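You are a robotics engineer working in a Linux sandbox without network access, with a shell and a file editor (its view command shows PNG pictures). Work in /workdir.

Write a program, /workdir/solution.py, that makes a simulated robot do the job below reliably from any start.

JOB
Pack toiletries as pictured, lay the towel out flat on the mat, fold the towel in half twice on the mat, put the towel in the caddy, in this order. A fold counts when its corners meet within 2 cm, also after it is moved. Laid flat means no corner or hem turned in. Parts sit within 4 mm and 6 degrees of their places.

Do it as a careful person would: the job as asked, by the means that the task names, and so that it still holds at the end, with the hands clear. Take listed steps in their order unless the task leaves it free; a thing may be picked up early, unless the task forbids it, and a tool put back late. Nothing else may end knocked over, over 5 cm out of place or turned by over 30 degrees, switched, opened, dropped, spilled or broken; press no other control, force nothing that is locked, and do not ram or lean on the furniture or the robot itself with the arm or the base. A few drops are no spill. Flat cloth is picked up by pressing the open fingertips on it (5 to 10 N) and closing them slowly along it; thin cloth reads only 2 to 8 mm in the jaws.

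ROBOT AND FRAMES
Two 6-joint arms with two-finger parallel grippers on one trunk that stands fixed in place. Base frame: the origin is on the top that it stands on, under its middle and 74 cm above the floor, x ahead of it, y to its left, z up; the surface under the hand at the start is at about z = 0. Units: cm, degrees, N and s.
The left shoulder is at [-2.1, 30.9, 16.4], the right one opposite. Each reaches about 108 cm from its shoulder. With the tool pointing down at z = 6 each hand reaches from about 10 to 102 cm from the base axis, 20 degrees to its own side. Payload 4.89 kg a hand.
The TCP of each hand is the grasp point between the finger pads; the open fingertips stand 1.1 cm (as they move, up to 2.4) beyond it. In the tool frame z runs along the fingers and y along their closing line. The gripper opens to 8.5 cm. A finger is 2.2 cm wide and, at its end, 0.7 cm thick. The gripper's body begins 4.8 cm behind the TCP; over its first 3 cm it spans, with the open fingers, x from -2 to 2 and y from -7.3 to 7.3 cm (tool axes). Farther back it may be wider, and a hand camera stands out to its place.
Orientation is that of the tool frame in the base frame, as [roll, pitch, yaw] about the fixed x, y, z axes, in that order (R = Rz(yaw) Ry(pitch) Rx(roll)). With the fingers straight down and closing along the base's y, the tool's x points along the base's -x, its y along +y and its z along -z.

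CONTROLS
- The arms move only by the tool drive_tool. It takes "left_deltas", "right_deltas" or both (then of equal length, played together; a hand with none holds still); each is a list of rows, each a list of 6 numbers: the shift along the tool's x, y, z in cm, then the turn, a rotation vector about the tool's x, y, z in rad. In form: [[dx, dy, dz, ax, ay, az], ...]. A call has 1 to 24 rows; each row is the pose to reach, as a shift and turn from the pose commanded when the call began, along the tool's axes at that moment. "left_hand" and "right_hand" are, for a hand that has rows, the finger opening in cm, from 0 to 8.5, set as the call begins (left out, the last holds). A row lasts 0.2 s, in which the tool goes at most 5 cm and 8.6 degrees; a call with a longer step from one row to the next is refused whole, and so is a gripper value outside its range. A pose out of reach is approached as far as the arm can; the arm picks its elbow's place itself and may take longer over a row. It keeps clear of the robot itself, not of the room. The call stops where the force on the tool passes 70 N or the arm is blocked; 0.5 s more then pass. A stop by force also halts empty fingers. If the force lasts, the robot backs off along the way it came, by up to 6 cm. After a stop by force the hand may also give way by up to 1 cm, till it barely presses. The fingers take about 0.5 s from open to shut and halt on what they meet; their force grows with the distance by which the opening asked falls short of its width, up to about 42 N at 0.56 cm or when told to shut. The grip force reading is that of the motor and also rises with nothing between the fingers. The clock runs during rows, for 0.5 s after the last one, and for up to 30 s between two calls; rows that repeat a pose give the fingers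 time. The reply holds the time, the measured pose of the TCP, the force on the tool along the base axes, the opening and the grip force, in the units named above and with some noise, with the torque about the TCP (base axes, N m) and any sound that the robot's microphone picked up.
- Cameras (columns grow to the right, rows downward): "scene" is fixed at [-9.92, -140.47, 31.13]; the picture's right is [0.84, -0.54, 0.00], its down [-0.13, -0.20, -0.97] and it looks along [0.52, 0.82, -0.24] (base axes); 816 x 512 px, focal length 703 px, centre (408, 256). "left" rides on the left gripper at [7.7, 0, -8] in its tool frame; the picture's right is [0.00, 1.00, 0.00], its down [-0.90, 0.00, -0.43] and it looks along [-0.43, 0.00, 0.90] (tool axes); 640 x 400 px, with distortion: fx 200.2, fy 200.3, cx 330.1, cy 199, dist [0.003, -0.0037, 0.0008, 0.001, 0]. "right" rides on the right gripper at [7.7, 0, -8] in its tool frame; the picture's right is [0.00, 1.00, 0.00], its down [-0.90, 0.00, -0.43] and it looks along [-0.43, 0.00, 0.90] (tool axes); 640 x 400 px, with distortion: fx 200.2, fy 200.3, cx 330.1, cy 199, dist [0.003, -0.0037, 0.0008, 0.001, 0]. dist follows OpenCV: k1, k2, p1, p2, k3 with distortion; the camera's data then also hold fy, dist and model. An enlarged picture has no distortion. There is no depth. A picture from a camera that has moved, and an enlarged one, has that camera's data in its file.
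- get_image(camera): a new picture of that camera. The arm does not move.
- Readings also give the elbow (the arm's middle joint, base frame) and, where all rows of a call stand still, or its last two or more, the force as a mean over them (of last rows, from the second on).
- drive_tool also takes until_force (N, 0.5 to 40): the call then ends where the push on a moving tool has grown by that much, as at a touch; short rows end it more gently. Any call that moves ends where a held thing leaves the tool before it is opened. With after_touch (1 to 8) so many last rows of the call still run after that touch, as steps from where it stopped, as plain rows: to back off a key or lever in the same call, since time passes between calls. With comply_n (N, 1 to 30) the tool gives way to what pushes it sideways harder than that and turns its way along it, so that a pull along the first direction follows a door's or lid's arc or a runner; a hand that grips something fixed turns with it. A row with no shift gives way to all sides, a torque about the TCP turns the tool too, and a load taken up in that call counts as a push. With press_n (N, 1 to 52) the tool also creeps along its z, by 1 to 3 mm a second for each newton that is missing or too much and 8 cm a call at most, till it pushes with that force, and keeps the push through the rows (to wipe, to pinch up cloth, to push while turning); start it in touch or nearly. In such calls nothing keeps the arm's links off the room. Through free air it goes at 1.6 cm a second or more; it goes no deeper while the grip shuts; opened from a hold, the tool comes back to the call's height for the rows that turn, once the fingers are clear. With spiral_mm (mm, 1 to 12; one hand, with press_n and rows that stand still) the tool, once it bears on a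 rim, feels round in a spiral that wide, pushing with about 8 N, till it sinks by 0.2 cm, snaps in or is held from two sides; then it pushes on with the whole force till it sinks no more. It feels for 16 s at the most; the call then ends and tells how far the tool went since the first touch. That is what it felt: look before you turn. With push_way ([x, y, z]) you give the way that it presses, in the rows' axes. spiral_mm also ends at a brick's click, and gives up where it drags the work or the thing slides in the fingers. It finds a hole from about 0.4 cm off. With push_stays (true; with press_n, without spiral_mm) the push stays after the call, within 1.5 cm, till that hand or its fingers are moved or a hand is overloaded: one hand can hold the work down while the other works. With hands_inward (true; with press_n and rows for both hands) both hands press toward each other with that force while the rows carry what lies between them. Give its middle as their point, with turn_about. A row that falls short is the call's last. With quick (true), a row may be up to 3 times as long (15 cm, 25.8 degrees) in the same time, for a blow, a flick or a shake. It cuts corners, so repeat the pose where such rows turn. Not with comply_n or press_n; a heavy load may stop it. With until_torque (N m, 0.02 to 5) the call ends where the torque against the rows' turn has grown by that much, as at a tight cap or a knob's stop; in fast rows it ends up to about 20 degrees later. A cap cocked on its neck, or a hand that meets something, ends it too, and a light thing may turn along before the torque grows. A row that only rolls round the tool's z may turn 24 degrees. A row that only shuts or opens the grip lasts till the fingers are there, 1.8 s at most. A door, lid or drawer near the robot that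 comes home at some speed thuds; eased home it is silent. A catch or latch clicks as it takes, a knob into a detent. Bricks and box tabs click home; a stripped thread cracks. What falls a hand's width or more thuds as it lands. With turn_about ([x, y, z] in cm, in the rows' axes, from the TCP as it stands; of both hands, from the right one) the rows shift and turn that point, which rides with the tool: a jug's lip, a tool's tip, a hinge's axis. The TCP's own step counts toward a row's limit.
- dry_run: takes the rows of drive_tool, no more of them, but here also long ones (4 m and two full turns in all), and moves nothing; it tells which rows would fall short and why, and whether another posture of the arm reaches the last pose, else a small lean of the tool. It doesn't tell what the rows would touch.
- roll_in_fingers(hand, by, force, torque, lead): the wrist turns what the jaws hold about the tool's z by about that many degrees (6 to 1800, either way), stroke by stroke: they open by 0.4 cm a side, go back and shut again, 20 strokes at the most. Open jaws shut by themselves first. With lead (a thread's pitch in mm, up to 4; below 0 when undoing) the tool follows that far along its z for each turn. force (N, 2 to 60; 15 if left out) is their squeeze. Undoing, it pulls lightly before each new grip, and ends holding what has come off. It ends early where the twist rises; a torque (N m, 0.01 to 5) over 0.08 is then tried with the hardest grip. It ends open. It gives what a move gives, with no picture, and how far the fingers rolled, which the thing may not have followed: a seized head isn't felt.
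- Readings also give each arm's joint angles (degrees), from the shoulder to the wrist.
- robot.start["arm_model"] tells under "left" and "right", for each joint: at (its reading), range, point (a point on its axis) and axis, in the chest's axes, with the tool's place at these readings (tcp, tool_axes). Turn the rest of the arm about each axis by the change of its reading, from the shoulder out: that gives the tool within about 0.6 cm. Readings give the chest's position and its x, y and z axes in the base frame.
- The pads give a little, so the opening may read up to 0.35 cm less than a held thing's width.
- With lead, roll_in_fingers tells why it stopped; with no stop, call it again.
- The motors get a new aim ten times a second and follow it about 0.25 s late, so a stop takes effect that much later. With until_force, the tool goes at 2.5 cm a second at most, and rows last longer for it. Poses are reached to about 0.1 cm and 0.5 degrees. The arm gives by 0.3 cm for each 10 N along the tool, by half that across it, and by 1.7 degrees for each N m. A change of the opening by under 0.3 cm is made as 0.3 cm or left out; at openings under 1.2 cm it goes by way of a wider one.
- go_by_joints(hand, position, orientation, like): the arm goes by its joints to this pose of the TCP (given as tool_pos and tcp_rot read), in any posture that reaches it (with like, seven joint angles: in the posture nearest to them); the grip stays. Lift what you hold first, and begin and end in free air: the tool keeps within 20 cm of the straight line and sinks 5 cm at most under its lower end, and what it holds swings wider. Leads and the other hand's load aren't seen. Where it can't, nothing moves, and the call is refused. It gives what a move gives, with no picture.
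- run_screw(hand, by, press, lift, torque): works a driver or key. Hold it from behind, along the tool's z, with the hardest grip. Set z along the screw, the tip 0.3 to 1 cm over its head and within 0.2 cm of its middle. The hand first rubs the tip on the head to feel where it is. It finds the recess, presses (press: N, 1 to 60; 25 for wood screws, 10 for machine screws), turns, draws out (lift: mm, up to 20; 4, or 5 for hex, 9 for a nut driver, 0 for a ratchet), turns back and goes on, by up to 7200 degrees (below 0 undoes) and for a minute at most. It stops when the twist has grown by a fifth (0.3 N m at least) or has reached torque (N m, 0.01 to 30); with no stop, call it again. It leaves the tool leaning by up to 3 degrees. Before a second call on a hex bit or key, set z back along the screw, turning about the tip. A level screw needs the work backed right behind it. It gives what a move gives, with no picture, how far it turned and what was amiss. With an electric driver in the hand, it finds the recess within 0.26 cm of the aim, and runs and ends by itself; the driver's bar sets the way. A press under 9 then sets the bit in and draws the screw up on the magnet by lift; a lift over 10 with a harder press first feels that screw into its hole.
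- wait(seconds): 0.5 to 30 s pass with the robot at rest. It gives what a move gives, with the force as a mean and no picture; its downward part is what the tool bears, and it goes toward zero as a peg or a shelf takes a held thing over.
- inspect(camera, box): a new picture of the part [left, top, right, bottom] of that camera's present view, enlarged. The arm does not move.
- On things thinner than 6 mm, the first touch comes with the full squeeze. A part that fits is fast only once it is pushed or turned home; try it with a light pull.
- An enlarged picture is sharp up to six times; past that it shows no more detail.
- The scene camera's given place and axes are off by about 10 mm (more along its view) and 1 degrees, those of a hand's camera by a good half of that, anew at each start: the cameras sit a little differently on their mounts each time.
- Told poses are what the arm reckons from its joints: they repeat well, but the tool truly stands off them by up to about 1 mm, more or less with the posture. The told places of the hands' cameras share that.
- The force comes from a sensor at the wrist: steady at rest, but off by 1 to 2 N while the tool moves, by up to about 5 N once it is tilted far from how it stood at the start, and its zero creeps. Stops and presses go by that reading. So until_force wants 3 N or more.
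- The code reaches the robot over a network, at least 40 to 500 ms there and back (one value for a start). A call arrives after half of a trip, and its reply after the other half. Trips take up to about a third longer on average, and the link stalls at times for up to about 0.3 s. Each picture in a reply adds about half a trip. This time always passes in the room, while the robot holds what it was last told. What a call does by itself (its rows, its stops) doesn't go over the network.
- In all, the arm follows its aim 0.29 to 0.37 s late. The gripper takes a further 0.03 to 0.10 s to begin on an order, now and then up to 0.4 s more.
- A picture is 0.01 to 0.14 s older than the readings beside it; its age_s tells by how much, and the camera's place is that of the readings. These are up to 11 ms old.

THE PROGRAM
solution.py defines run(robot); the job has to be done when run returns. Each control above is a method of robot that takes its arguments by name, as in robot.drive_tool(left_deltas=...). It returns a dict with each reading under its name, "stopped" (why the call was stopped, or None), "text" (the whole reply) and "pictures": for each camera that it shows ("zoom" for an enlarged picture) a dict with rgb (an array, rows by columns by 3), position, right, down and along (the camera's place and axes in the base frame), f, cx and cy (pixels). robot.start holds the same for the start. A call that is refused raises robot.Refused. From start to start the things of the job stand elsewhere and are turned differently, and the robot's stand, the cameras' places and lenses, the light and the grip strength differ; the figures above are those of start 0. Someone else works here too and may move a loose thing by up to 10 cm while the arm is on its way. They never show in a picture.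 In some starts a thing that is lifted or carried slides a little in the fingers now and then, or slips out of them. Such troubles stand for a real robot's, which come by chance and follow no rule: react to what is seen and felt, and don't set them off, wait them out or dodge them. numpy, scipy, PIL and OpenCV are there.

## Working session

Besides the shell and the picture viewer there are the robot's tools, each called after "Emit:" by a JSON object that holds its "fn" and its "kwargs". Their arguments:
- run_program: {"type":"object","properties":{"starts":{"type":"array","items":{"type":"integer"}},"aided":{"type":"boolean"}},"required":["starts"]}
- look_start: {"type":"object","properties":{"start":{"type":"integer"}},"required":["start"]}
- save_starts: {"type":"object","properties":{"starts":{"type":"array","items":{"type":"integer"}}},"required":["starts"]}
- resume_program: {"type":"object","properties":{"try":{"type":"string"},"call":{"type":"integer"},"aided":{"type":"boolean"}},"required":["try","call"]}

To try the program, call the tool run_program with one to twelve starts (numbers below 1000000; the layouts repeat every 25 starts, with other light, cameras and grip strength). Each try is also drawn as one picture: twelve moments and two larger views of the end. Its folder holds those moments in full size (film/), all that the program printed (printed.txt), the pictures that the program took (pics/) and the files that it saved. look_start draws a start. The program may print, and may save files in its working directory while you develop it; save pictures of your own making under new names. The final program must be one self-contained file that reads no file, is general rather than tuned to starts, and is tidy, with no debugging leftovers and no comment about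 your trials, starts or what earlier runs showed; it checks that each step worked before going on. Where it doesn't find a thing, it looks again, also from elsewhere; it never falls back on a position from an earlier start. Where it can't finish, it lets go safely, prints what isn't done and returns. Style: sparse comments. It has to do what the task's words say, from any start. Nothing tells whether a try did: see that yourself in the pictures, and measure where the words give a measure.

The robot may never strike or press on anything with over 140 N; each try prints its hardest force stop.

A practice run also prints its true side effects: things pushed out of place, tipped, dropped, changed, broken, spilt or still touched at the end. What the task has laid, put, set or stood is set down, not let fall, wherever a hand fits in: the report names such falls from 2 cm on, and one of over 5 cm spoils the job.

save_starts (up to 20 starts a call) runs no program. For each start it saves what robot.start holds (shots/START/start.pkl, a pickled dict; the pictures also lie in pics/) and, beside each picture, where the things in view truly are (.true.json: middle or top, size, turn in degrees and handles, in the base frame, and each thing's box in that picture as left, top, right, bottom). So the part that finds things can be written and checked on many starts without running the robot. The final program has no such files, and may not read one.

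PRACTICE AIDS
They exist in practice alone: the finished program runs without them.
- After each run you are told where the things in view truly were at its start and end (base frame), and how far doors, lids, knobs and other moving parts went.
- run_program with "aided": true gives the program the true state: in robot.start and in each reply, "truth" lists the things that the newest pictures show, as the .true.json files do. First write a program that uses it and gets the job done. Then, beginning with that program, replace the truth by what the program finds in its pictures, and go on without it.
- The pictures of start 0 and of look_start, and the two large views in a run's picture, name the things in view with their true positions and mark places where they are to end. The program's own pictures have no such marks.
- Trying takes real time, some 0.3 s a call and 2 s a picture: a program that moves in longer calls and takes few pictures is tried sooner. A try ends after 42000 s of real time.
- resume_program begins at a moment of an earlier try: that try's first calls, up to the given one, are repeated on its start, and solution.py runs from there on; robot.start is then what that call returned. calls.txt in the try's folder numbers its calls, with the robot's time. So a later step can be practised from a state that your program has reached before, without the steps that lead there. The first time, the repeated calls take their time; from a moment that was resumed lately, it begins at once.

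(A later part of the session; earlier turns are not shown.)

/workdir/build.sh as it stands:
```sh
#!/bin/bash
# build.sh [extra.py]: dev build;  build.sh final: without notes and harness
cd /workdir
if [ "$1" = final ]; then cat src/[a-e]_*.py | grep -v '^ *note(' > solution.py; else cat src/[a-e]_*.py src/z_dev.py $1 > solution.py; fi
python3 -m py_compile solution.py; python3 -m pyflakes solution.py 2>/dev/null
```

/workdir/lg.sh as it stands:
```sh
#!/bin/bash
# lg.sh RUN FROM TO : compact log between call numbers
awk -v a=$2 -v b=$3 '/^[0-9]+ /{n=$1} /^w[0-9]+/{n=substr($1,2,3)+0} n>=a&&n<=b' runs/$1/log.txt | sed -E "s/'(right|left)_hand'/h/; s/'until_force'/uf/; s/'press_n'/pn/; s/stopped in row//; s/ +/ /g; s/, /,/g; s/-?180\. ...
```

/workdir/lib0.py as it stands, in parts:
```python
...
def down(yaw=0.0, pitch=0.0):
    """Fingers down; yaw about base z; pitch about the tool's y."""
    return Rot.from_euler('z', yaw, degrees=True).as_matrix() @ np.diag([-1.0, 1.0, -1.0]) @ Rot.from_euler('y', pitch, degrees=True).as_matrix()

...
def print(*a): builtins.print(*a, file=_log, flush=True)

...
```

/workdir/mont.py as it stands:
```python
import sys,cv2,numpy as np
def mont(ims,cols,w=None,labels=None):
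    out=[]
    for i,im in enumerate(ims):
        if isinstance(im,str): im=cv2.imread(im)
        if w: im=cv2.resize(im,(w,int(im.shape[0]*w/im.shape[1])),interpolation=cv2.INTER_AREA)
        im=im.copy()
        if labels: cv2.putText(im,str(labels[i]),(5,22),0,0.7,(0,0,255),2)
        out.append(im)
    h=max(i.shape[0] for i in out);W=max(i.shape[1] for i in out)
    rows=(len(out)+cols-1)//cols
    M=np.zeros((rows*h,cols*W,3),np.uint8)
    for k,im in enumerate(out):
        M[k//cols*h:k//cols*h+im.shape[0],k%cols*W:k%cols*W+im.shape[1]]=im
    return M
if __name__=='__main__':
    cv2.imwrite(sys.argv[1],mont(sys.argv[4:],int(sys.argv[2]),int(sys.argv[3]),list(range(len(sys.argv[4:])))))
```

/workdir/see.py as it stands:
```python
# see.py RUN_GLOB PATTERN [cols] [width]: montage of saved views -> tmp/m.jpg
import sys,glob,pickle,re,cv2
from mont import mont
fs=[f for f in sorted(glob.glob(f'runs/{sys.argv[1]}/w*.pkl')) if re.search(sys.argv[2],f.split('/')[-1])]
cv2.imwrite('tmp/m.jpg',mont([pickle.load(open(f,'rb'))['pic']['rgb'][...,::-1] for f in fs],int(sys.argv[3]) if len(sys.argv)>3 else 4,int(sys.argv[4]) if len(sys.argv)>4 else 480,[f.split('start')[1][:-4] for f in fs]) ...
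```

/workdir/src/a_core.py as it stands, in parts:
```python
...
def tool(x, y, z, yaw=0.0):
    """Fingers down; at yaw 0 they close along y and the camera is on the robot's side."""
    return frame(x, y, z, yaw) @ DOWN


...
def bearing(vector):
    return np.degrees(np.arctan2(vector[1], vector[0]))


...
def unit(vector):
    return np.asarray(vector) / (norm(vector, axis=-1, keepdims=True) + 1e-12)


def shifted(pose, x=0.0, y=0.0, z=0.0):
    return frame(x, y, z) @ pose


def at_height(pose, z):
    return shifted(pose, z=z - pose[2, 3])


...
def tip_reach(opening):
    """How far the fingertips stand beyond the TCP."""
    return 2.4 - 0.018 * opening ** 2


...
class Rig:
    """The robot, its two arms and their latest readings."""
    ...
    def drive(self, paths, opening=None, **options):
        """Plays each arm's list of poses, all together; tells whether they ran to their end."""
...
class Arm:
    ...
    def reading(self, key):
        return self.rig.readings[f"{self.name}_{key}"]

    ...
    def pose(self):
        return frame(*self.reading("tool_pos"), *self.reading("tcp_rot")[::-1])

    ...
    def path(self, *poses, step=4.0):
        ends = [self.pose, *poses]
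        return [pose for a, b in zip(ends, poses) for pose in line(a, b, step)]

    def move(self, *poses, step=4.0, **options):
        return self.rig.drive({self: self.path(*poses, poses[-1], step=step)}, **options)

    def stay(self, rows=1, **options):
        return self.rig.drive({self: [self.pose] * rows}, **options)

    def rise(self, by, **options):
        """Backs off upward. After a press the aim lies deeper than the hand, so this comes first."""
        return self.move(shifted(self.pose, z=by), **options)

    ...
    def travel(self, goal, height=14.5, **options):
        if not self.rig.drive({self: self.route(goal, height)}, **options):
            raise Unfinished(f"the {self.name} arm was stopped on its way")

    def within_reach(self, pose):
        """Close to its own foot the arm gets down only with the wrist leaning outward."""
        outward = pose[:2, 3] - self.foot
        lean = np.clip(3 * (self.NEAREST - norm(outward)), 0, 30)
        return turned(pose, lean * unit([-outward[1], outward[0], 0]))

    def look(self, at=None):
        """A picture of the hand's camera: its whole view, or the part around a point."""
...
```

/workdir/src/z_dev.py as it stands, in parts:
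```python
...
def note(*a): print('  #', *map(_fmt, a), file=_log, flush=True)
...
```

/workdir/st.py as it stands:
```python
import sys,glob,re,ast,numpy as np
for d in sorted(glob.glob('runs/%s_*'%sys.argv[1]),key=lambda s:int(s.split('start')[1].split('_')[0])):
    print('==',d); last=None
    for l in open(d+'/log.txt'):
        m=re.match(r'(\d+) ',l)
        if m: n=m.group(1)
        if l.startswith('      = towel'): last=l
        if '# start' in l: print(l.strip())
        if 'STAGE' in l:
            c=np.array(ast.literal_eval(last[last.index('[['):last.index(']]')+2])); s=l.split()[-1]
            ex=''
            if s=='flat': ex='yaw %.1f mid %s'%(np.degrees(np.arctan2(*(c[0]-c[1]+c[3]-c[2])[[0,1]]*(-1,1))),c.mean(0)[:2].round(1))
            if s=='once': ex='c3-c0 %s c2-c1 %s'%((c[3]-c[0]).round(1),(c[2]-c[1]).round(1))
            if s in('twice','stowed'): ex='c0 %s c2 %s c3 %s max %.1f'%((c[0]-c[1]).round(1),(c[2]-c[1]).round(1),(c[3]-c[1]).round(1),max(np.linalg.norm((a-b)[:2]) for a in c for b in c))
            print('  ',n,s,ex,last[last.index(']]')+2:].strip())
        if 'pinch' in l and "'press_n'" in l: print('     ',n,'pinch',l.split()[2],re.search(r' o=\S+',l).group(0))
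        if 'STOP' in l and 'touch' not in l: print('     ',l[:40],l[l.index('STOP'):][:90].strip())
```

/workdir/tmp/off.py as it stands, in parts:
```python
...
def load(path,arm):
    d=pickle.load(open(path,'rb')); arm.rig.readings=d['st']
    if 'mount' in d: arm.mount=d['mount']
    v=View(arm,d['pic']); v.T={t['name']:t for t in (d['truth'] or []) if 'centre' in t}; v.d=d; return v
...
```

```bash
cd /workdir
cat > tmp/xl.py <<'E'
def TW(): return np.array(SPY.all['towel']['own_corners'])
def TRUE(name):
    return SPY.all.get(name) or [t for t in SPY.truth if t['name'] == name][0]
def begin(robot):
    for t in robot.start.get('truth') or []:
        if 'centre' in t: SPY.all[t['name']] = t
    return Rig(robot)
def SCENE(at, size=22):
    global _SP
    if '_SP' not in globals(): _SP = SPY.get_image(camera='scene')['pictures']['scene']
    p = _SP
    d = np.array(at) - p['position']; z = d @ p['along']
    u, v = p['cx'] + p['f'] * (d @ p['right']) / z, p['cy'] + p['f'] * (d @ p['down']) / z
    H, W = p['rgb'].shape[:2]; w = min(W / 2, size * p['f'] / z); h = w * H / W
    u = np.clip(u, w, W - w); v = np.clip(v, h, H - h)
    r = SPY.inspect(camera='scene', box=[int(u - w), int(v - h), int(u + w), int(v + h)])
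    pickle.dump(dict(pic=r['pictures']['zoom']), open(f'w{SPY.n:03d}_scene.pkl', 'wb'))
def go(rig, goals, step=4.0, **k):
    P = {a: a.path(*(g if isinstance(g, list) else [g]), step=step) for a, g in goals.items()}
    return rig.drive({a: p + p[-1:] for a, p in P.items()}, **k)
def pinch(rig, poses, opening, level=0.4, press=7):
    go(rig, {a: at_height(p, level + tip_reach(opening) + 1.5) for a, p in poses.items()}, step=2.5, opening=opening)
    for a in poses: a.move(shifted(a.pose, z=-3), step=0.4, until_force=4)
    rig.drive({a: [a.pose] * 2 for a in poses}, opening=0, press_n=press)
E
cat > tmp/x3.py <<'E'
def dev_run(robot):
    rig = begin(robot); L, R = rig.left, rig.right
    c = TW(); note('STAGE flat') if 0 else 0
    left = unit((c[0] + c[3] - c[1] - c[2]) * (1, 1, 0)); ahead = np.cross(left, (0, 0, 1)); yaw = bearing(ahead)
    pts = {L: (c[0] + c[3]) / 2 - 7 * left, R: (c[1] + c[2]) / 2 + 7 * left}
    P = {a: tool(*pts[a][:2], 8, yaw - 90 * a.side) for a in (R, L)}
    for a in (R, L): a.travel(P[a], 24, opening=7)
    pinch(rig, P, 7)
    L.look()
    go(rig, {a: shifted(a.pose, z=0.6) for a in P})
    go(rig, {a: at_height(P[a], 16.5) for a in P}, step=1.5)
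    L.look(); SCENE((*pts[R][:2], 8))
    go(rig, {a: at_height(shifted(P[a], *-7 * ahead), 14) for a in P}, step=1.5)
    go(rig, {a: at_height(shifted(P[a], *0 * ahead), 9) for a in P}, step=1.5)
    SCENE((*pts[R][:2], 8))
    go(rig, {a: at_height(shifted(P[a], *7 * ahead), 4) for a in P}, step=1.5)
    L.look(); R.look(); SCENE((*pts[R][:2], 8))
    rig.drive({a: [a.pose] * 2 for a in P}, opening=8.5)
    L.look()
    go(rig, {a: shifted(a.pose, z=10) for a in P}, step=1.5)
    L.look(); R.look(); note('STAGE once')
    L.travel(tool(36, 55, 30))
    c = TW(); k = np.array(SPY.all['towel']['corners'])
    left = unit((c[0] + c[3] - c[1] - c[2]) * (1, 1, 0)); ahead = np.cross(left, (0, 0, 1)); yaw = bearing(ahead)
    mid = c.mean(0) + 6 * ahead
    P = tool(*mid[:2], 9, yaw)
    R.travel(P, 12, opening=7)
    pinch(rig, {R: P}, 7, 1.0)
    R.look()
    R.rise(0.6); R.move(at_height(P, 25), step=1.5)
    R.look()
    R.move(at_height(shifted(P, *-12 * left), 23), step=1.5)
    R.move(at_height(shifted(P, *0 * left), 14), step=1.5)
    R.look()
    R.move(at_height(shifted(P, *11 * left), 5), step=1.5)
    R.look()
    R.stay(2, opening=8.5); R.look()
    R.rise(10, step=1.5); R.look(); note('STAGE twice')
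E
./build.sh "tmp/xl.py tmp/x3.py"
```

```text
(no output)
```

Emit:
{"fn": "resume_program", "kwargs": {"try": "022_start8", "call": 34, "aided": true}}

```text
start 8: the program ran to its end; ended at 153 s after 42 calls; force stops 0; side effects: none; picture: runs/023_start8/film.png
truly, at the start (base frame, cm): caddy middle [31.1, -61.9, 1.6], turned -94.0 degrees; soap dish middle [31.5, -38.5, 1.3], turned -90.0 degrees; pink soap middle [40.0, -38.5, 1.6], turned -85.0 degrees; travel shampoo middle [46.0, -46.6, 5.1], turned 0.0 degrees; soap dish lid middle [48.3, -38.5, 1.5], turned -90.0 degrees; shampoo cap middle [35.0, -46.6, 1.3], turned 90.0 degrees; towel middle [37.8, 10.8, 0.5], its own corners [[23.0, 33.2, 1.0], [25.0, -10.7, 0.4], [52.3, -10.6, 0.4], [48.9, 29.9, 1.5]], 99% lying open; mat top [38.5, -3.0, 0.2], turned -90.0 degrees; caddy top [26.4, -61.5, 0.4], turned -94.0 degrees; mosquito trap middle [47.0, 34.5, 6.8], turned -90.0 degrees
truly, at the end (base frame, cm): caddy middle [31.1, -61.9, 1.6], turned -94.0 degrees; soap dish middle [31.5, -38.5, 1.3], turned -90.0 degrees; pink soap middle [40.0, -38.5, 1.6], turned -85.0 degrees; travel shampoo middle [46.0, -46.6, 5.1], turned 0.0 degrees; soap dish lid middle [48.3, -38.5, 1.5], turned -90.0 degrees; shampoo cap middle [35.0, -46.6, 1.3], turned 90.0 degrees; towel middle [43.1, 1.5, 1.4], its own corners [[35.0, -7.5, 0.4], [37.8, -10.0, 1.5], [39.4, -11.0, 0.9], [39.2, -9.4, 0.4]], 30% lying open; mat top [38.5, -3.0, 0.2], turned -90.0 degrees; caddy top [26.4, -61.5, 0.4], turned -94.0 degrees; emergency lantern middle [47.3, 46.4, 7.5], turned -90.0 degrees; wifi router middle [48.1, 57.8, 7.3], turned -90.0 degrees; mosquito trap middle [47.0, 34.5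, 6.8], turned -90.0 degrees; green lead middle [32.0, 43.8, 0.2]; charging chart middle [63.8, 69.0, 18.7], turned -90.0 degrees; yellow lead middle [22.5, 40.3, 0.2]; battery pack middle [47.1, 91.2, 6.9], turned -90.0 degrees
```

```bash
cd /workdir && python3 see.py '023_start8' '.' 4 480 && ./lg.sh 023_start8 0 82 150 | grep -v '^w'
```

```text
16
1 dev_run r t=83.2 p=[39.55,-17.59,7.9] r=[-180.0,0.2,-89.1] F=[0.0,0.0,0.5] o=7.0 g=0.0 {h: 7.0} 
 = caddy [31.1,-61.9,1.6] -94.0 0
 = soap dish [31.5,-38.5,1.3] -90.0 0
 = pink soap [40.0,-38.5,1.6] -85.0 0
 = travel shampoo [46.0,-46.6,5.1] 0.0 0
 = soap dish lid [48.3,-38.5,1.5] -90.0 0
 = shampoo cap [35.0,-46.6,1.3] 90.0 0
 = towel [[25.7,20.2,0.5],[26.3,-23.9,0.4],[52.9,-25.3,0.4],[52.3,18.3,0.6]] 1.3 1.0
 = white toiletry tray [40.0,-41.0,0.6] -90.0 0
 = emergency lantern [47.3,46.4,7.5] -90.0 0
 = mosquito trap [47.0,34.5,6.8] -90.0 0
2 dev_run l t=87.9 p=[39.06,12.29,7.91] r=[-179.8,-0.3,90.7] F=[-0.5,0.6,0.7] o=7.04 g=0.1 {h: 7.0} 
 = caddy leaflet [64.6,-52.0,13.3] -90.0 0
3 go l t=89.3 p=[39.1,12.28,3.41] r=[90.7] F=[-0.3,0.5,0.8] o=7.04 g=0.1 {h: 7.0,'left_hand': 7.0} 
3 go r t=89.3 p=[39.47,-17.58,3.39] r=[-180.0,0.2,-89.1] F=[0.0,0.3,0.6] o=7.0 g=0.0 {h: 7.0,'left_hand': 7.0} 
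4 pinch r t=91.2 p=[39.51,-17.56,2.13] r=[-180.0,0.3,-89.1] F=[-0.4,-0.3,2.9] o=7.04 g=1.1 {uf: 4} STOP row 6 (right hand): touch 
5 pinch l t=93.1 p=[39.14,12.26,2.24] r=[90.7] F=[-0.4,0.7,3.2] o=7.04 g=0.7 {uf: 4} STOP row 6 (left hand): touch 
6 pinch l t=99.2 p=[39.18,12.24,3.05] r=[179.8,0.3,90.7] F=[0.8,-1.6,6.1] o=0.84 g=14.0 {pn: 7,h: 0.0,'left_hand': 0.0} 
6 pinch r t=99.2 p=[39.62,-17.49,2.89] r=[180.0,0.4,-89.0] F=[-0.1,1.3,7.2] o=0.79 g=19.7 {pn: 7,h: 0.0,'left_hand': 0.0} 
 = towel [[28.4,20.1,0.5],[29.3,-23.4,0.4],[50.6,-24.8,0.4],[49.8,17.3,0.6]] 2.7 0.79
8 go l t=100.8 p=[39.1,12.27,3.4] r=[179.9,0.2,90.7] F=[0.4,-2.0,0.2] o=0.84 g=13.4 
8 go r t=100.8 p=[39.48,-17.54,3.17] r=[179.8,0.3,-89.0] F=[0.3,2.1,-0.3] o=0.79 g=19.9 
 = towel [[28.4,20.1,0.5],[29.2,-23.4,0.4],[50.5,-24.7,0.4],[49.8,17.4,0.6]] 2.9 0.79
9 go l t=103.7 p=[39.06,12.18,16.53] r=[179.9,0.2,90.7] F=[0.4,-1.6,-0.7] o=0.84 g=13.5 
9 go r t=103.7 p=[39.44,-17.58,16.53] r=[-179.7,0.1,-89.1] F=[0.1,1.8,-0.6] o=0.79 g=19.4 
 = towel [[36.7,20.0,3.9],[38.3,-22.7,3.5],[41.4,-25.0,3.8],[39.2,16.2,2.6]] 15.7 0.13
 = towel [[37.6,20.1,3.9],[38.7,-22.9,3.6],[41.5,-25.0,3.8],[39.7,16.3,2.6]] 15.7 0.14
 = towel [[37.2,20.1,3.9],[38.3,-22.8,3.6],[41.4,-25.0,3.8],[39.7,16.1,2.6]] 15.7 0.13
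 = towel [[37.4,20.1,3.9],[38.6,-22.9,3.6],[41.6,-25.0,3.8],[39.3,16.3,2.6]] 15.7 0.13
13 go l t=106.7 p=[32.05,12.17,14.01] r=[90.7] F=[0.0,-2.9,0.0] o=0.84 g=13.0 
13 go r t=106.7 p=[32.45,-17.68,13.97] r=[180.0,-0.2,-89.6] F=[0.2,2.4,-0.1] o=0.79 g=19.5 
 = towel [[30.3,20.0,1.4],[31.4,-22.9,1.0],[34.5,-25.0,1.2],[33.7,16.2,0.4]] 13.2 0.15
14 go l t=109.0 p=[39.07,12.33,8.98] r=[179.7,-0.1,90.7] F=[-0.6,-2.6,0.3] o=0.84 g=13.3 
14 go r t=109.0 p=[39.57,-17.61,9.0] r=[-179.9,0.2,-89.1] F=[-0.3,2.3,0.3] o=0.79 g=19.4 
 = towel [[30.9,19.7,0.4],[32.9,-23.6,1.0],[34.3,-25.2,0.6],[32.6,16.7,0.4]] 8.2 0.33
16 go l t=111.6 p=[46.14,12.35,4.04] r=[91.0] F=[-1.0,-2.0,0.7] o=0.84 g=13.5 
16 go r t=111.6 p=[46.51,-17.48,4.02] r=[179.7,0.0,-89.1] F=[-0.3,1.8,0.7] o=0.79 g=19.6 
 = towel [[35.4,20.2,0.4],[36.3,-23.4,1.0],[37.5,-25.1,0.7],[36.8,17.2,0.4]] 3.4 0.43
20 dev_run l t=114.4 p=[46.17,12.4,4.03] r=[91.0] F=[-0.3,-0.1,0.4] o=8.47 g=0.2 {h: 8.5,'left_hand': 8.5} 
20 dev_run r t=114.4 p=[46.45,-17.53,3.94] r=[179.7,-0.1,-89.2] F=[0.1,0.0,0.3] o=8.51 g=0.0 {h: 8.5,'left_hand': 8.5} 
 = towel [[35.4,20.2,0.4],[36.3,-23.5,1.0],[37.5,-25.2,0.7],[36.7,17.2,0.4]] 3.1 0.53
22 go l t=117.2 p=[46.16,12.38,14.01] r=[91.0] F=[0.0,0.2,0.0] o=8.47 g=0.1 
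22 go r t=117.2 p=[46.48,-17.52,14.02] r=[179.7,-0.1,-89.2] F=[0.2,-0.2,-0.4] o=8.51 g=0.0 
 # STAGE once
25 dev_run l t=121.9 p=[36.07,54.98,30.09] r=[180.0,-0.2,-179.9] F=[-0.1,0.1,0.3] o=8.47 g=0.0 
26 dev_run r t=126.0 p=[42.44,-2.69,8.91] r=[179.9,0.2,-178.8] F=[-0.4,-0.2,0.5] o=7.04 g=0.0 {h: 7.0} 
 = charging chart [63.8,69.0,18.7] -90.0 0
27 go r t=127.5 p=[42.47,-2.71,4.04] r=[-178.8] F=[-0.4,-0.1,0.5] o=7.04 g=0.0 {h: 7.0} 
28 pinch r t=129.6 p=[42.5,-2.73,2.45] r=[-178.8] F=[-0.4,-0.3,3.2] o=7.04 g=0.8 {uf: 4} STOP row 7 (right hand): touch 
29 pinch r t=132.5 p=[42.57,-2.73,3.32] r=[-178.7] F=[-1.6,-1.1,8.5] o=0.92 g=42.5 {pn: 7,h: 0.0} 
 = towel [[35.2,17.0,0.4],[36.3,-20.4,1.0],[37.6,-22.0,0.7],[36.5,14.5,0.4]] 4.7 0.45
31 rise r t=134.0 p=[42.56,-2.71,3.63] r=[-178.8] F=[-0.2,-0.7,1.6] o=0.88 g=41.9 
 = towel [[35.2,17.0,0.4],[36.5,-20.2,1.0],[37.8,-21.9,0.7],[36.5,14.5,0.4]] 4.9 0.45
32 dev_run r t=138.1 p=[42.42,-2.69,24.92] r=[-179.8,-0.2,-178.8] F=[0.3,0.1,-1.0] o=0.84 g=41.4 
 = towel [[34.5,-1.1,3.6],[36.6,-4.2,4.8],[38.1,-3.3,2.9],[37.9,-2.1,3.4]] 25.5 0.07
 = towel [[34.4,-0.7,3.6],[36.6,-4.0,4.9],[38.0,-3.2,2.9],[37.9,-1.8,3.4]] 25.5 0.08
34 dev_run r t=141.3 p=[42.77,-14.68,23.01] r=[-179.2] F=[-0.4,-0.2,-0.6] o=0.84 g=41.9 
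 = towel [[35.0,-10.8,1.8],[36.9,-15.2,2.9],[38.4,-14.1,1.0],[38.2,-12.6,1.6]] 23.6 0.08
35 dev_run r t=144.4 p=[42.42,-2.71,14.01] r=[-178.7] F=[0.4,-0.7,-0.2] o=0.84 g=41.7 
 = towel [[34.4,-9.9,0.4],[36.6,-12.7,1.5],[38.1,-14.0,0.9],[38.1,-12.4,0.4]] 14.6 0.18
37 dev_run r t=147.8 p=[42.29,8.29,5.02] r=[-178.7] F=[-0.2,-0.5,0.3] o=0.84 g=41.9 
 = towel [[35.0,-7.5,0.4],[37.9,-10.0,1.5],[39.5,-11.0,0.9],[39.2,-9.4,0.4]] 5.6 0.26
39 dev_run r t=149.8 p=[42.3,8.28,5.03] r=[-178.7] F=[0.1,-0.4,0.5] o=8.51 g=0.1 {h: 8.5} 
 = towel [[35.0,-7.5,0.4],[37.8,-10.0,1.5],[39.4,-11.0,0.9],[39.2,-9.4,0.4]] 3.5 0.3
41 rise r t=152.6 p=[42.25,8.26,15.0] r=[-178.7] F=[-0.3,-0.1,-0.2] o=8.51 g=0.2 
 # STAGE twice
```

View /workdir/tmp/m.jpg

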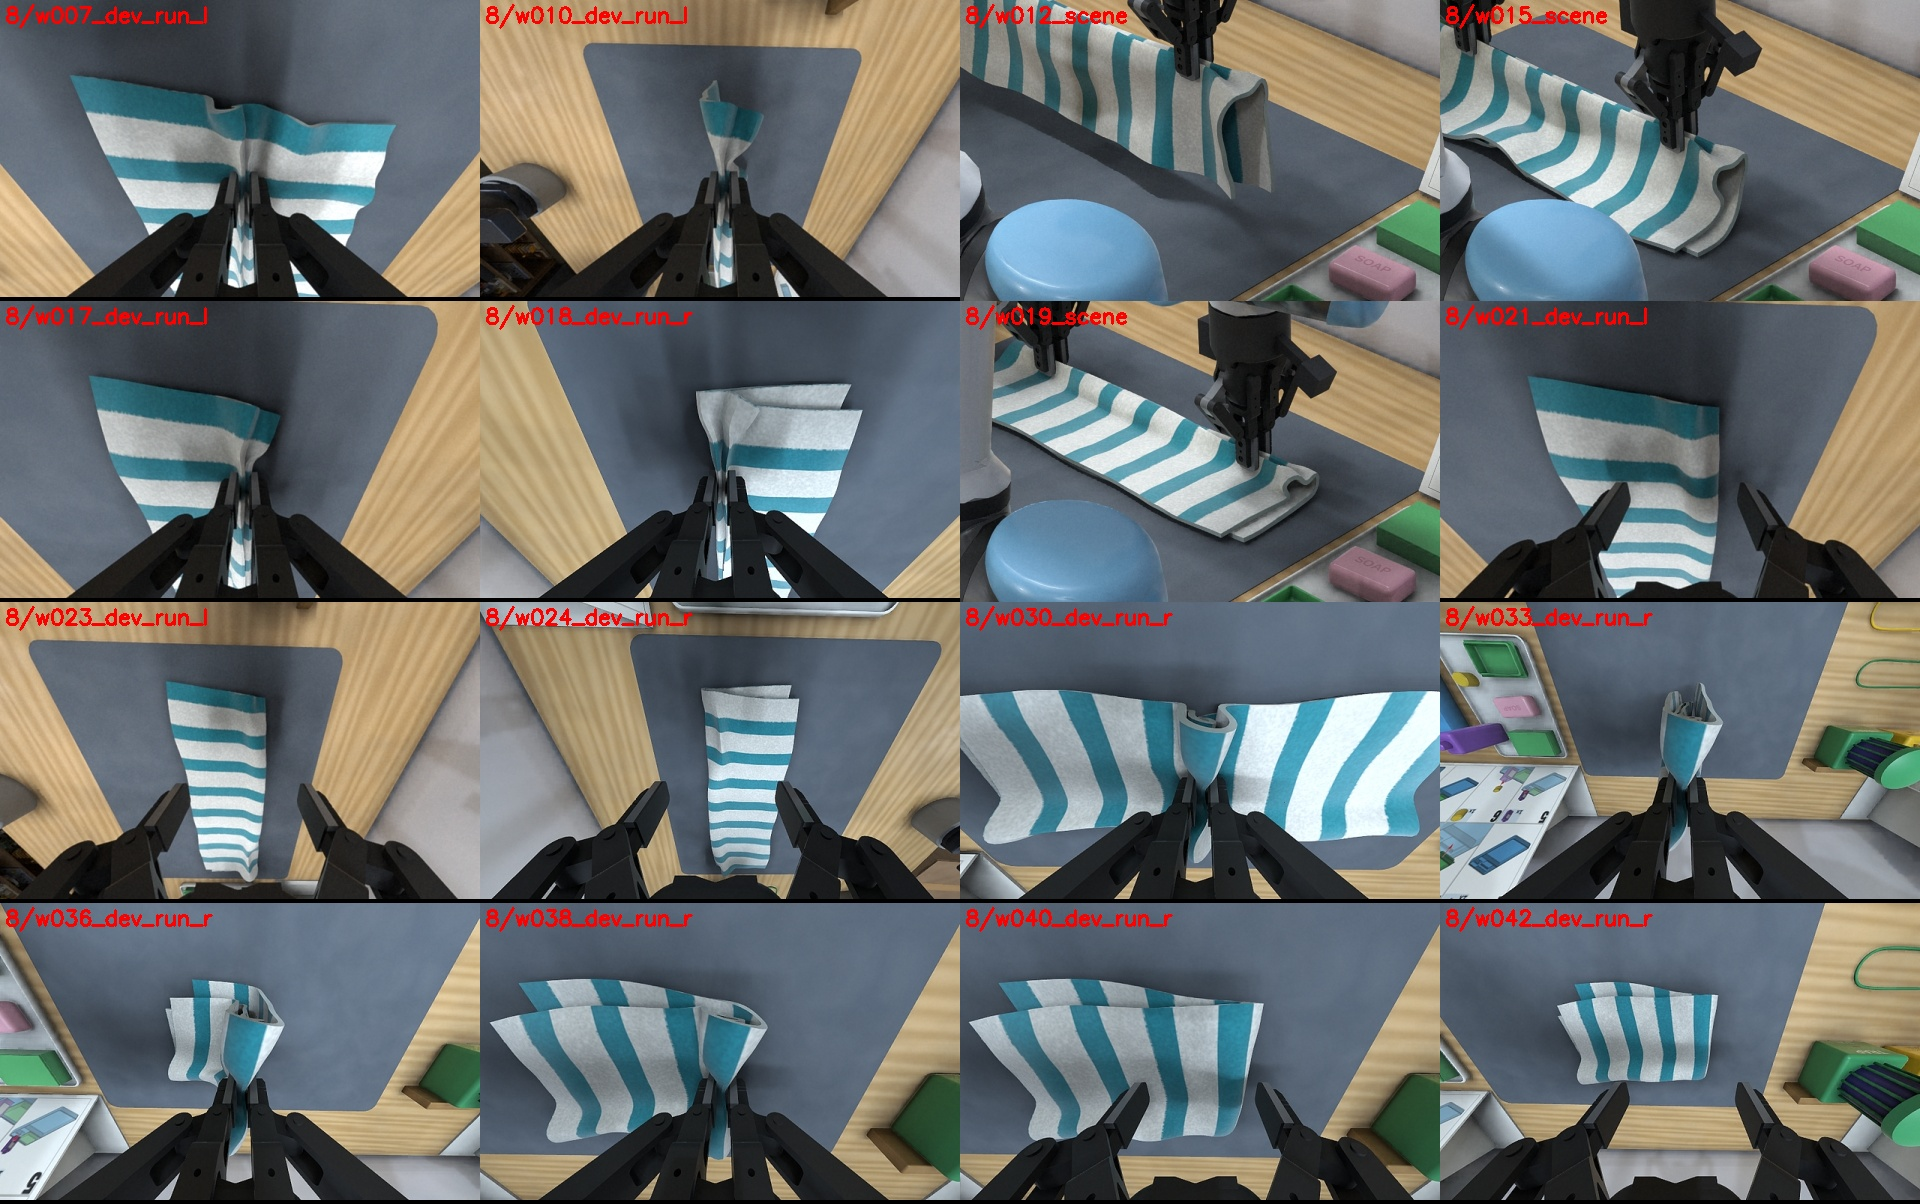

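```bash
cd /workdir && cat > tmp/x4.py <<'E'
def rub(arm, at, by, yaw, z=None, force=None, opening=0, tag=''):
    P = tool(*at[:2], 6, yaw); before = TW()
    arm.travel(P, 6, opening=opening)
    if z is not None:
        arm.move(at_height(P, z + tip_reach(opening)), step=0.8)
        F = arm.reading('contact_force')
        arm.move(shifted(at_height(P, z + tip_reach(opening)), *by), step=0.5)
    else:
        arm.move(at_height(P, 1), step=0.5, until_force=3)
        arm.stay(2, press_n=force); F = arm.reading('contact_force')
        arm.move(shifted(arm.pose, *by), step=0.5, press_n=force)
    zz = arm.pose[2, 3] - tip_reach(opening)
    arm.rise(3)
    note('RUB', tag, by, 'z', z, zz, 'F', force, F, 'moved', (TW() - before).round(1).tolist())
def dev_run(robot):
    rig = begin(robot); L, R = rig.left, rig.right
    rub(R, TW()[1] + (2, 2, 0), (0, -2), 90, z=1.1)
    rub(R, TW()[1] + (2, 2, 0), (0, -2), 90, z=0.8)
    R.look()
    rub(L, TW()[0] + (2, -2, 0), (0, 2), -90, z=0.9)
    rub(R, TW()[1] + (2, 2, 0), (0, -2), 90, force=2)
    rub(R, TW()[1] + (2, 2, 0), (1.5, 0), 90, z=0.9)
    rub(L, TW()[0] + (2, -2, 0), (1.5, 0), -90, force=1)
    rub(R, TW()[1] + (2, 2, 0), (-1.5, 0), 90, z=0.9)
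    rub(L, TW()[0] + (2, -2, 0), (-1.5, 0), -90, force=4)
    L.look(); R.look()
E
./build.sh "tmp/xl.py tmp/x4.py"
```

```text
(no output)
```

Emit:
{"fn": "resume_program", "kwargs": {"try": "023_start8", "call": 24, "aided": true}}

```text
start 8: the program ran to its end; ended at 121 s after 38 calls; force stops 0; side effects: none; picture: runs/024_start8/film.png
truly, at the start (base frame, cm): caddy middle [31.1, -61.9, 1.6], turned -94.0 degrees; soap dish middle [31.5, -38.5, 1.3], turned -90.0 degrees; pink soap middle [40.0, -38.5, 1.6], turned -85.0 degrees; travel shampoo middle [46.0, -46.6, 5.1], turned 0.0 degrees; soap dish lid middle [48.3, -38.5, 1.5], turned -90.0 degrees; shampoo cap middle [35.0, -46.6, 1.3], turned 90.0 degrees; towel middle [37.8, 10.8, 0.5], its own corners [[23.0, 33.2, 1.0], [25.0, -10.7, 0.4], [52.3, -10.6, 0.4], [48.9, 29.9, 1.5]], 99% lying open; mat top [38.5, -3.0, 0.2], turned -90.0 degrees; caddy top [26.4, -61.5, 0.4], turned -94.0 degrees; mosquito trap middle [47.0, 34.5, 6.8], turned -90.0 degrees
truly, at the end (base frame, cm): caddy middle [31.1, -61.9, 1.6], turned -94.0 degrees; soap dish middle [31.5, -38.5, 1.3], turned -90.0 degrees; pink soap middle [40.0, -38.5, 1.6], turned -85.0 degrees; travel shampoo middle [46.0, -46.6, 5.1], turned 0.0 degrees; soap dish lid middle [48.3, -38.5, 1.5], turned -90.0 degrees; shampoo cap middle [35.0, -46.6, 1.3], turned 90.0 degrees; towel middle [37.5, 9.4, 0.5], its own corners [[21.8, 31.2, 1.1], [25.1, -12.7, 0.4], [52.6, -11.8, 0.4], [48.9, 29.8, 1.3]], 100% lying open; mat top [38.5, -3.0, 0.2], turned -90.0 degrees; caddy top [26.4, -61.5, 0.4], turned -94.0 degrees; yellow lead middle [22.5, 40.3, 0.2]; green lead middle [32.0, 43.8, 0.2]; mosquito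 trap middle [47.0, 34.5, 6.8], turned -90.0 degrees; emergency lantern middle [47.3, 46.4, 7.5], turned -90.0 degrees; green wide plug middle [29.8, 58.7, 0.5], turned 0.0 degrees; white toiletry tray middle [40.0, -41.0, 0.6], turned -90.0 degrees
```

```bash
cd /workdir; grep RUB runs/024_start8/log.txt; ./lg.sh 022_start9 22 76 170 | grep -E 'rim|draw|overview' | grep -v '^w'; python3 see.py '022_start9' 'overview' 3 600
```

```text
  # RUB  (0, -2) z 1.10 1.05 F None [0.0, 0.4, 0.2] moved [[0.0, 0.0, 0.0], [0.0, 0.0, 0.0], [0.0, 0.0, 0.0], [0.0, 0.0, 0.0]]
  # RUB  (0, -2) z 0.80 0.85 F None [-0.1, 0.1, 0.3] moved [[0.0, 0.0, 0.0], [0.0, 0.0, 0.0], [0.0, 0.0, 0.0], [0.0, 0.0, 0.0]]
  # RUB  (0, 2) z 0.90 3.61 F None [-0.1, 0.5, 0.2] moved [[0.0, 0.0, 0.0], [0.0, 0.0, 0.0], [0.0, 0.0, 0.0], [0.0, 0.0, 0.0]]
  # RUB  (0, -2) z None 0.57 F 2 [0.1, 0.2, 1.6] moved [[-1.2, -2.0, 0.1], [0.1, -2.0, 0.0], [0.3, -1.2, 0.0], [0.0, -0.1, -0.2]]
  # RUB  (1.5, 0) z 0.90 0.87 F None [-0.1, 0.3, 0.5] moved [[0.0, 0.0, 0.0], [0.0, 0.0, 0.0], [0.0, 0.0, 0.0], [0.0, 0.0, 0.0]]
  # RUB  (1.5, 0) z None 3.36 F 1 [-0.5, 0.3, 0.4] moved [[0.0, 0.0, 0.0], [0.0, 0.0, 0.0], [0.0, 0.0, 0.0], [0.0, 0.0, 0.0]]
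  # RUB  (-1.5, 0) z 0.90 0.88 F None [0.4, -0.2, 0.7] moved [[0.0, 0.0, 0.0], [0.0, 0.0, 0.0], [0.0, 0.0, 0.0], [0.0, 0.0, 0.0]]
  # RUB  (-1.5, 0) z None 3.42 F 4 [-0.1, 0.0, 0.3] moved [[0.0, 0.0, 0.0], [0.0, 0.0, 0.0], [0.0, 0.0, 0.0], [0.0, 0.0, 0.0]]
23 overview r t=64.5 p=[40.09,-28.88,30.15] r=[179.8,-0.3,179.7] F=[0.1,-0.4,0.1] o=8.52 g=0.0 {h: 8.5} 
 # rim [ 42.65 -21.4 0. 0.19] [30.25 44.97] 1257.45 [[ 28.08 0.87] [ 28.72 -42.91] [ 57.86 -43.69] [ 55.19 -0.04]]
 # draw 0.75 [ 37.5 -42.57 0. ] [ 34.72 -51.6 0. ] [ 39.65 -32.89 0. 0.64]
25 draw r t=68.6 p=[37.64,-42.64,7.97] r=[180.0,0.3,178.7] F=[-0.3,0.1,0.3] o=5.0 g=0.2 {h: 5.0} 
30 draw r t=78.8 p=[34.68,-51.55,3.52] r=[-179.7,-0.2,178.5] F=[-0.1,0.3,0.0] o=0.44 g=32.9 
31 draw r t=80.5 p=[34.68,-51.54,3.51] r=[-179.7,-0.2,178.5] F=[0.4,0.3,-0.2] o=4.04 g=0.1 {h: 4.0} 
34 overview r t=88.0 p=[39.94,-28.99,30.14] r=[179.9] F=[-0.2,-0.8,0.0] o=8.52 g=0.1 {h: 8.5} 
 # rim [ 40.13 -35.3 0. -13.78] [30.02 45.24] 1104.01 [[ 31.54 -10.22] [ 25.7 -53.36] [ 49.52 -60.04] [ 57.8 -19.59]]
 # draw 11.89 [ 51.82 -19.38 0. ] [ 48.52 -17.95 0. ] [ 39.86 -33.01 0. -5.78]
36 draw r t=92.2 p=[51.85,-19.34,7.97] r=[160.4] F=[0.1,-0.2,0.2] o=5.04 g=0.1 {h: 5.0} 
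41 draw r t=101.9 p=[48.49,-18.02,3.5] r=[179.9,0.3,160.4] F=[0.5,-0.3,-0.4] o=0.44 g=32.9 
42 draw r t=103.3 p=[48.49,-18.02,3.49] r=[179.9,0.3,160.4] F=[0.5,-0.2,0.0] o=4.04 g=0.0 {h: 4.0} 
45 overview r t=110.3 p=[40.07,-28.83,30.0] r=[-179.8,-0.2,-179.9] F=[0.6,0.1,-0.1] o=8.52 g=0.0 {h: 8.5} 
 # rim [ 40.37 -35.01 0. -8.03] [28. 47.49] 1146.60 [[ 30.86 -9.82] [ 25.38 -53.22] [ 50.71 -60. ] [ 54.56 -15.48]]
 # draw 6.79 [ 42.4 -14.05 0. ] [ 39.88 -14.3 0. ] [ 39.79 -32.89 0. -4.24]
47 draw r t=114.5 p=[42.48,-14.04,8.02] r=[166.7] F=[-0.2,-0.3,0.1] o=5.0 g=0.1 {h: 5.0} 
52 draw r t=123.8 p=[39.89,-14.25,3.49] r=[179.9,-0.2,166.3] F=[0.5,0.0,0.1] o=0.4 g=33.2 
53 draw r t=125.2 p=[39.89,-14.26,3.48] r=[179.9,-0.2,166.3] F=[0.4,-0.2,0.1] o=4.0 g=0.0 {h: 4.0} 
56 overview r t=132.3 p=[40.03,-28.85,30.09] r=[179.9] F=[-0.5,0.2,-0.3] o=8.52 g=0.1 {h: 8.5} 
 # rim [ 40.15 -33.17 0. -7.87] [28.95 45.11] 1179.48 [[ 29.21 -9.08] [ 24.49 -51.83] [ 50.62 -57.27] [ 54.67 -13.83]]
 # draw 7.71 [ 28.29 -26.33 0. ] [ 30.27 -26.35 0. ] [ 39.66 -32.89 0. -7.72]
58 draw r t=137.7 p=[28.27,-26.38,7.98] r=[84.0] F=[0.6,0.0,0.4] o=5.0 g=0.0 {h: 5.0} 
63 draw r t=146.6 p=[30.27,-26.34,3.56] r=[180.0,-0.2,83.5] F=[-0.6,-0.3,0.4] o=0.4 g=33.2 
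64 draw r t=148.2 p=[30.26,-26.34,3.56] r=[180.0,-0.2,83.5] F=[-0.6,-0.1,0.5] o=4.0 g=0.0 {h: 4.0} 
67 overview r t=156.7 p=[40.06,-28.77,30.03] r=[-179.9] F=[-0.3,-0.1,-0.1] o=8.52 g=0.1 {h: 8.5} 
 # rim [ 39.03 -33.3 0. -5.18] [28.43 43.7 ] 1147.34 [[ 26.93 -10.78] [ 23.64 -51.28] [ 50.68 -55.93] [ 53.83 -13.57]]
 # draw 5.09 [ 52.74 -26.26 0. ] [ 50.88 -25.67 0. ] [ 39.66 -32.89 0. -5.17]
69 draw r t=161.9 p=[52.73,-26.29,8.0] r=[85.8] F=[-0.7,-0.2,0.4] o=5.04 g=0.0 {h: 5.0} 
74 draw r t=171.2 p=[50.84,-25.64,3.5] r=[-179.7,0.3,85.9] F=[0.3,-0.3,0.6] o=0.32 g=32.9 
75 draw r t=172.8 p=[50.85,-25.65,3.5] r=[-179.7,0.3,85.8] F=[0.1,-0.4,0.5] o=4.0 g=0.0 {h: 4.0} 
 rim = F.lay_flat(); note('STAGE flat')
5
```

View /workdir/tmp/m.jpg

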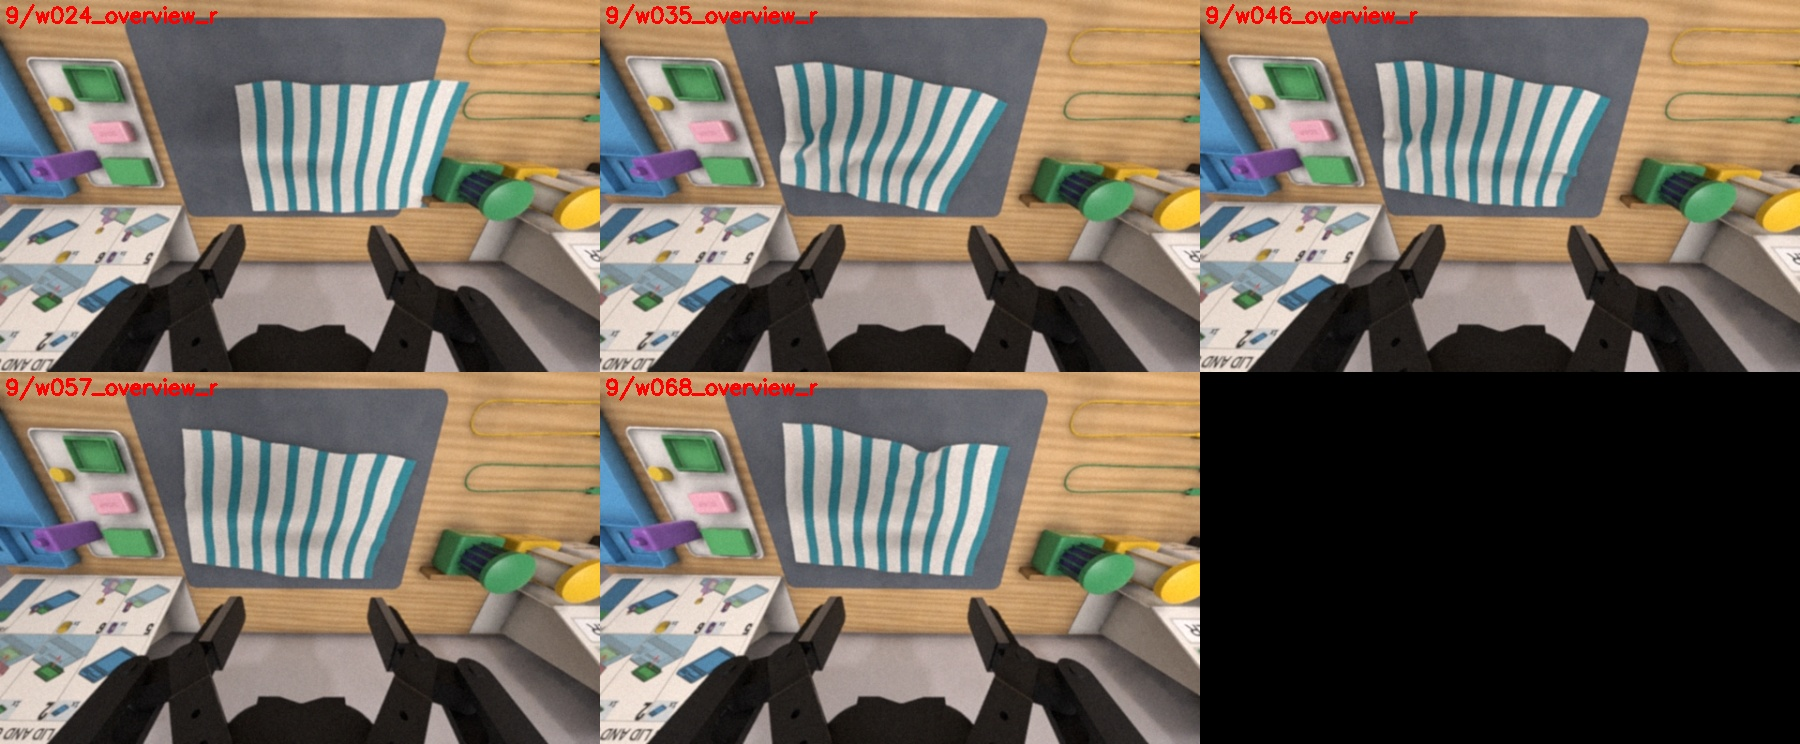

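```bash
cd /workdir && cat >> tmp/xl.py <<'E'
def axes():
    c = TW(); left = unit((c[0] + c[3] - c[1] - c[2]) * (1, 1, 0)); ahead = np.cross(left, (0, 0, 1)); return c, ahead, left, bearing(ahead)
def rub(arm, at, by, yaw=0, z=None, force=2, opening=0, tag='', level=0.6):
    P = arm.within_reach(tool(*at[:2], level + 1 + tip_reach(opening), yaw)); before = TW()
    arm.travel(P, 7, opening=opening)
    if z is not None:
        arm.move(at_height(P, z + tip_reach(opening)), step=0.8)
        arm.move(shifted(at_height(P, z + tip_reach(opening)), *by[:2]), step=0.5)
    else:
        arm.stay(2, press_n=force)
        arm.move(shifted(arm.pose, *by[:2]), step=0.5 if norm(by) < 4 else 1.2, press_n=force)
    zz = arm.pose[2, 3] - tip_reach(opening); F = arm.reading('contact_force')
    arm.rise(3)
    note('RUB', tag, np.round(by[:2], 1), 'z', z, zz, 'F', force, F, 'moved', (TW() - before)[:, :2].round(1).tolist())
def park(arm, y):
    arm.travel(tool(36, max(y + 50, 45), 32) if arm.side > 0 else tool(40, min(y - 45, -45), 28), 26)
def setup(robot):
    rig = begin(robot); L, R = rig.left, rig.right
    rig.drive({arm: arm.path(tool(*arm.pose[:2, 3], 38)) for arm in (L, R)})
    y = [t for t in robot.start['truth'] if t['name'] == 'mat'][0]['top'][1]
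    park(L, y); R.travel(tool(40, min(y - 45, -45), 28), 38)
    return rig, y
def flatten(rig, y):
    N = rig.left if y > 2 else rig.right
    G = np.array([[26.2, y + 22.5, 0], [26.2, y - 21.5, 0], [53.6, y - 22.5, 0], [53.3, y + 21.5, 0]])
    c = TW(); N.travel(tool(40, y, 20), 22)
    rub(N, (c[1] + c[2]) / 2 + (0, 2.5, 0), (G[1] + G[2] - c[1] - c[2]) / 2, force=4, tag='bulk')
    for _ in range(4):
        c = TW(); need = (G - c) * (1, 1, 0); out = unit(G - G.mean(0))
        score = norm(need, axis=1) + (need * out).sum(1); k = np.argmax(score)
        if score[k] < 1.0: break
        rub(N, c[k] - 3 * out[k], need[k], force=4, tag=f'c{k}')
    note('STAGE flat'); park(N, y)
def hang_fold(rig, inset=7, opening=7):
    L, R = rig.left, rig.right
    c, ahead, left, yaw = axes()
    pts = {L: (c[0] + c[3]) / 2 - inset * left, R: (c[1] + c[2]) / 2 + inset * left}
    P = {a: tool(*pts[a][:2], 8, yaw - 90 * a.side) for a in (R, L)}
    for a in (R, L): a.travel(P[a], 24, opening=opening)
    pinch(rig, P, opening)
    go(rig, {a: shifted(a.pose, z=0.6) for a in P})
    go(rig, {a: at_height(P[a], 14.5) for a in P}, step=1.5)
    go(rig, {a: [at_height(shifted(P[a], *x * ahead), z) for x, z in ((-9, 14.5), (-8, 13), (-2, 9), (5, 4))] for a in P}, step=1.5)
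    rig.drive({a: [a.pose] * 2 for a in P}, opening=8.5)
    go(rig, {a: shifted(a.pose, z=8) for a in P}, step=2.5)
    note('STAGE once')
E
cat > tmp/x4.py <<'E'
def dev_run(robot):
    rig, y = setup(robot); L, R = rig.left, rig.right
    flatten(rig, y)
    hang_fold(rig, *{-33: (3, 5), -3: (7, 5), 17: (3, 7)}[round(y)])
    rub(R, TW()[1] + (2, 2, 0), (0, -1.5), 90, z=0.95, level=1)
    rub(R, TW()[1] + (2, 2, 0), (0, -1.5), 90, z=0.8, level=1)
    rub(L, TW()[0] + (2, -2, 0), (0, 1.5), -90, force=1, level=1)
    rub(R, TW()[1] + (2, 2, 0), (1.5, 0), 90, force=1, level=1)
    rub(R, TW()[1] + (2, 2, 0), (-1.5, 0), 90, force=2, level=1)
    rub(L, TW()[0] + (2, -2, 0), (1.5, 0), -90, force=2, level=1)
    rub(L, TW()[0] + (2, -2, 0), (-1.5, 0), -90, force=4, level=1)
    L.look(); R.look()
E
./build.sh "tmp/xl.py tmp/x4.py"; python3 -c "
import pickle;d=pickle.load(open('runs/022_start8/w062_overview_r.pkl','rb'))
import json;print([t for t in json.load(open('shots/8/pics/000_scene.true.json')) if t['name']=='mat'])" 2>&1 | cut -c1-400; ls shots/8 shots/8/pics
```

```text
Traceback (most recent call last):
  File "<string>", line 3, in <module>
    import json;print([t for t in json.load(open('shots/8/pics/000_scene.true.json')) if t['name']=='mat'])
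                                                                                         ~^^^^^^^^
TypeError: string indices must be integers, not 'str'
shots/8:
pics
start.pkl

shots/8/pics:
000_left.json
000_left.png
000_left.true.json
000_right.json
000_right.png
000_right.true.json
000_scene.json
000_scene.png
000_scene.true.json
```

```bash
cd /workdir && python3 -c "
import json;d=json.load(open('shots/8/pics/000_scene.true.json'));print(d.keys())
for k,v in d.items():
  if isinstance(v,list): print([t for t in v if t['name'] in('mat','towel')])
  else: print(k,str(v)[:600])" 2>&1 | cut -c1-1000
```

```text
dict_keys(['time_s', 'things'])
time_s 0.0
[{'name': 'towel', 'centre': [37.8, 10.8, 0.5], 'corners': [[23.0, 33.2, 1.0], [25.0, -10.7, 0.4], [52.3, -10.6, 0.4], [48.9, 29.9, 1.5]], 'top_z': 3.1, 'own_corners': [[23.0, 33.2, 1.0], [25.0, -10.7, 0.4], [52.3, -10.6, 0.4], [48.9, 29.9, 1.5]], 'lies_open': 0.99, 'box': [192, 180, 354, 270]}, {'name': 'mat', 'top': [38.5, -3.0, 0.2], 'size': [55.0, 40.0], 'yaw': -90.0}]
```

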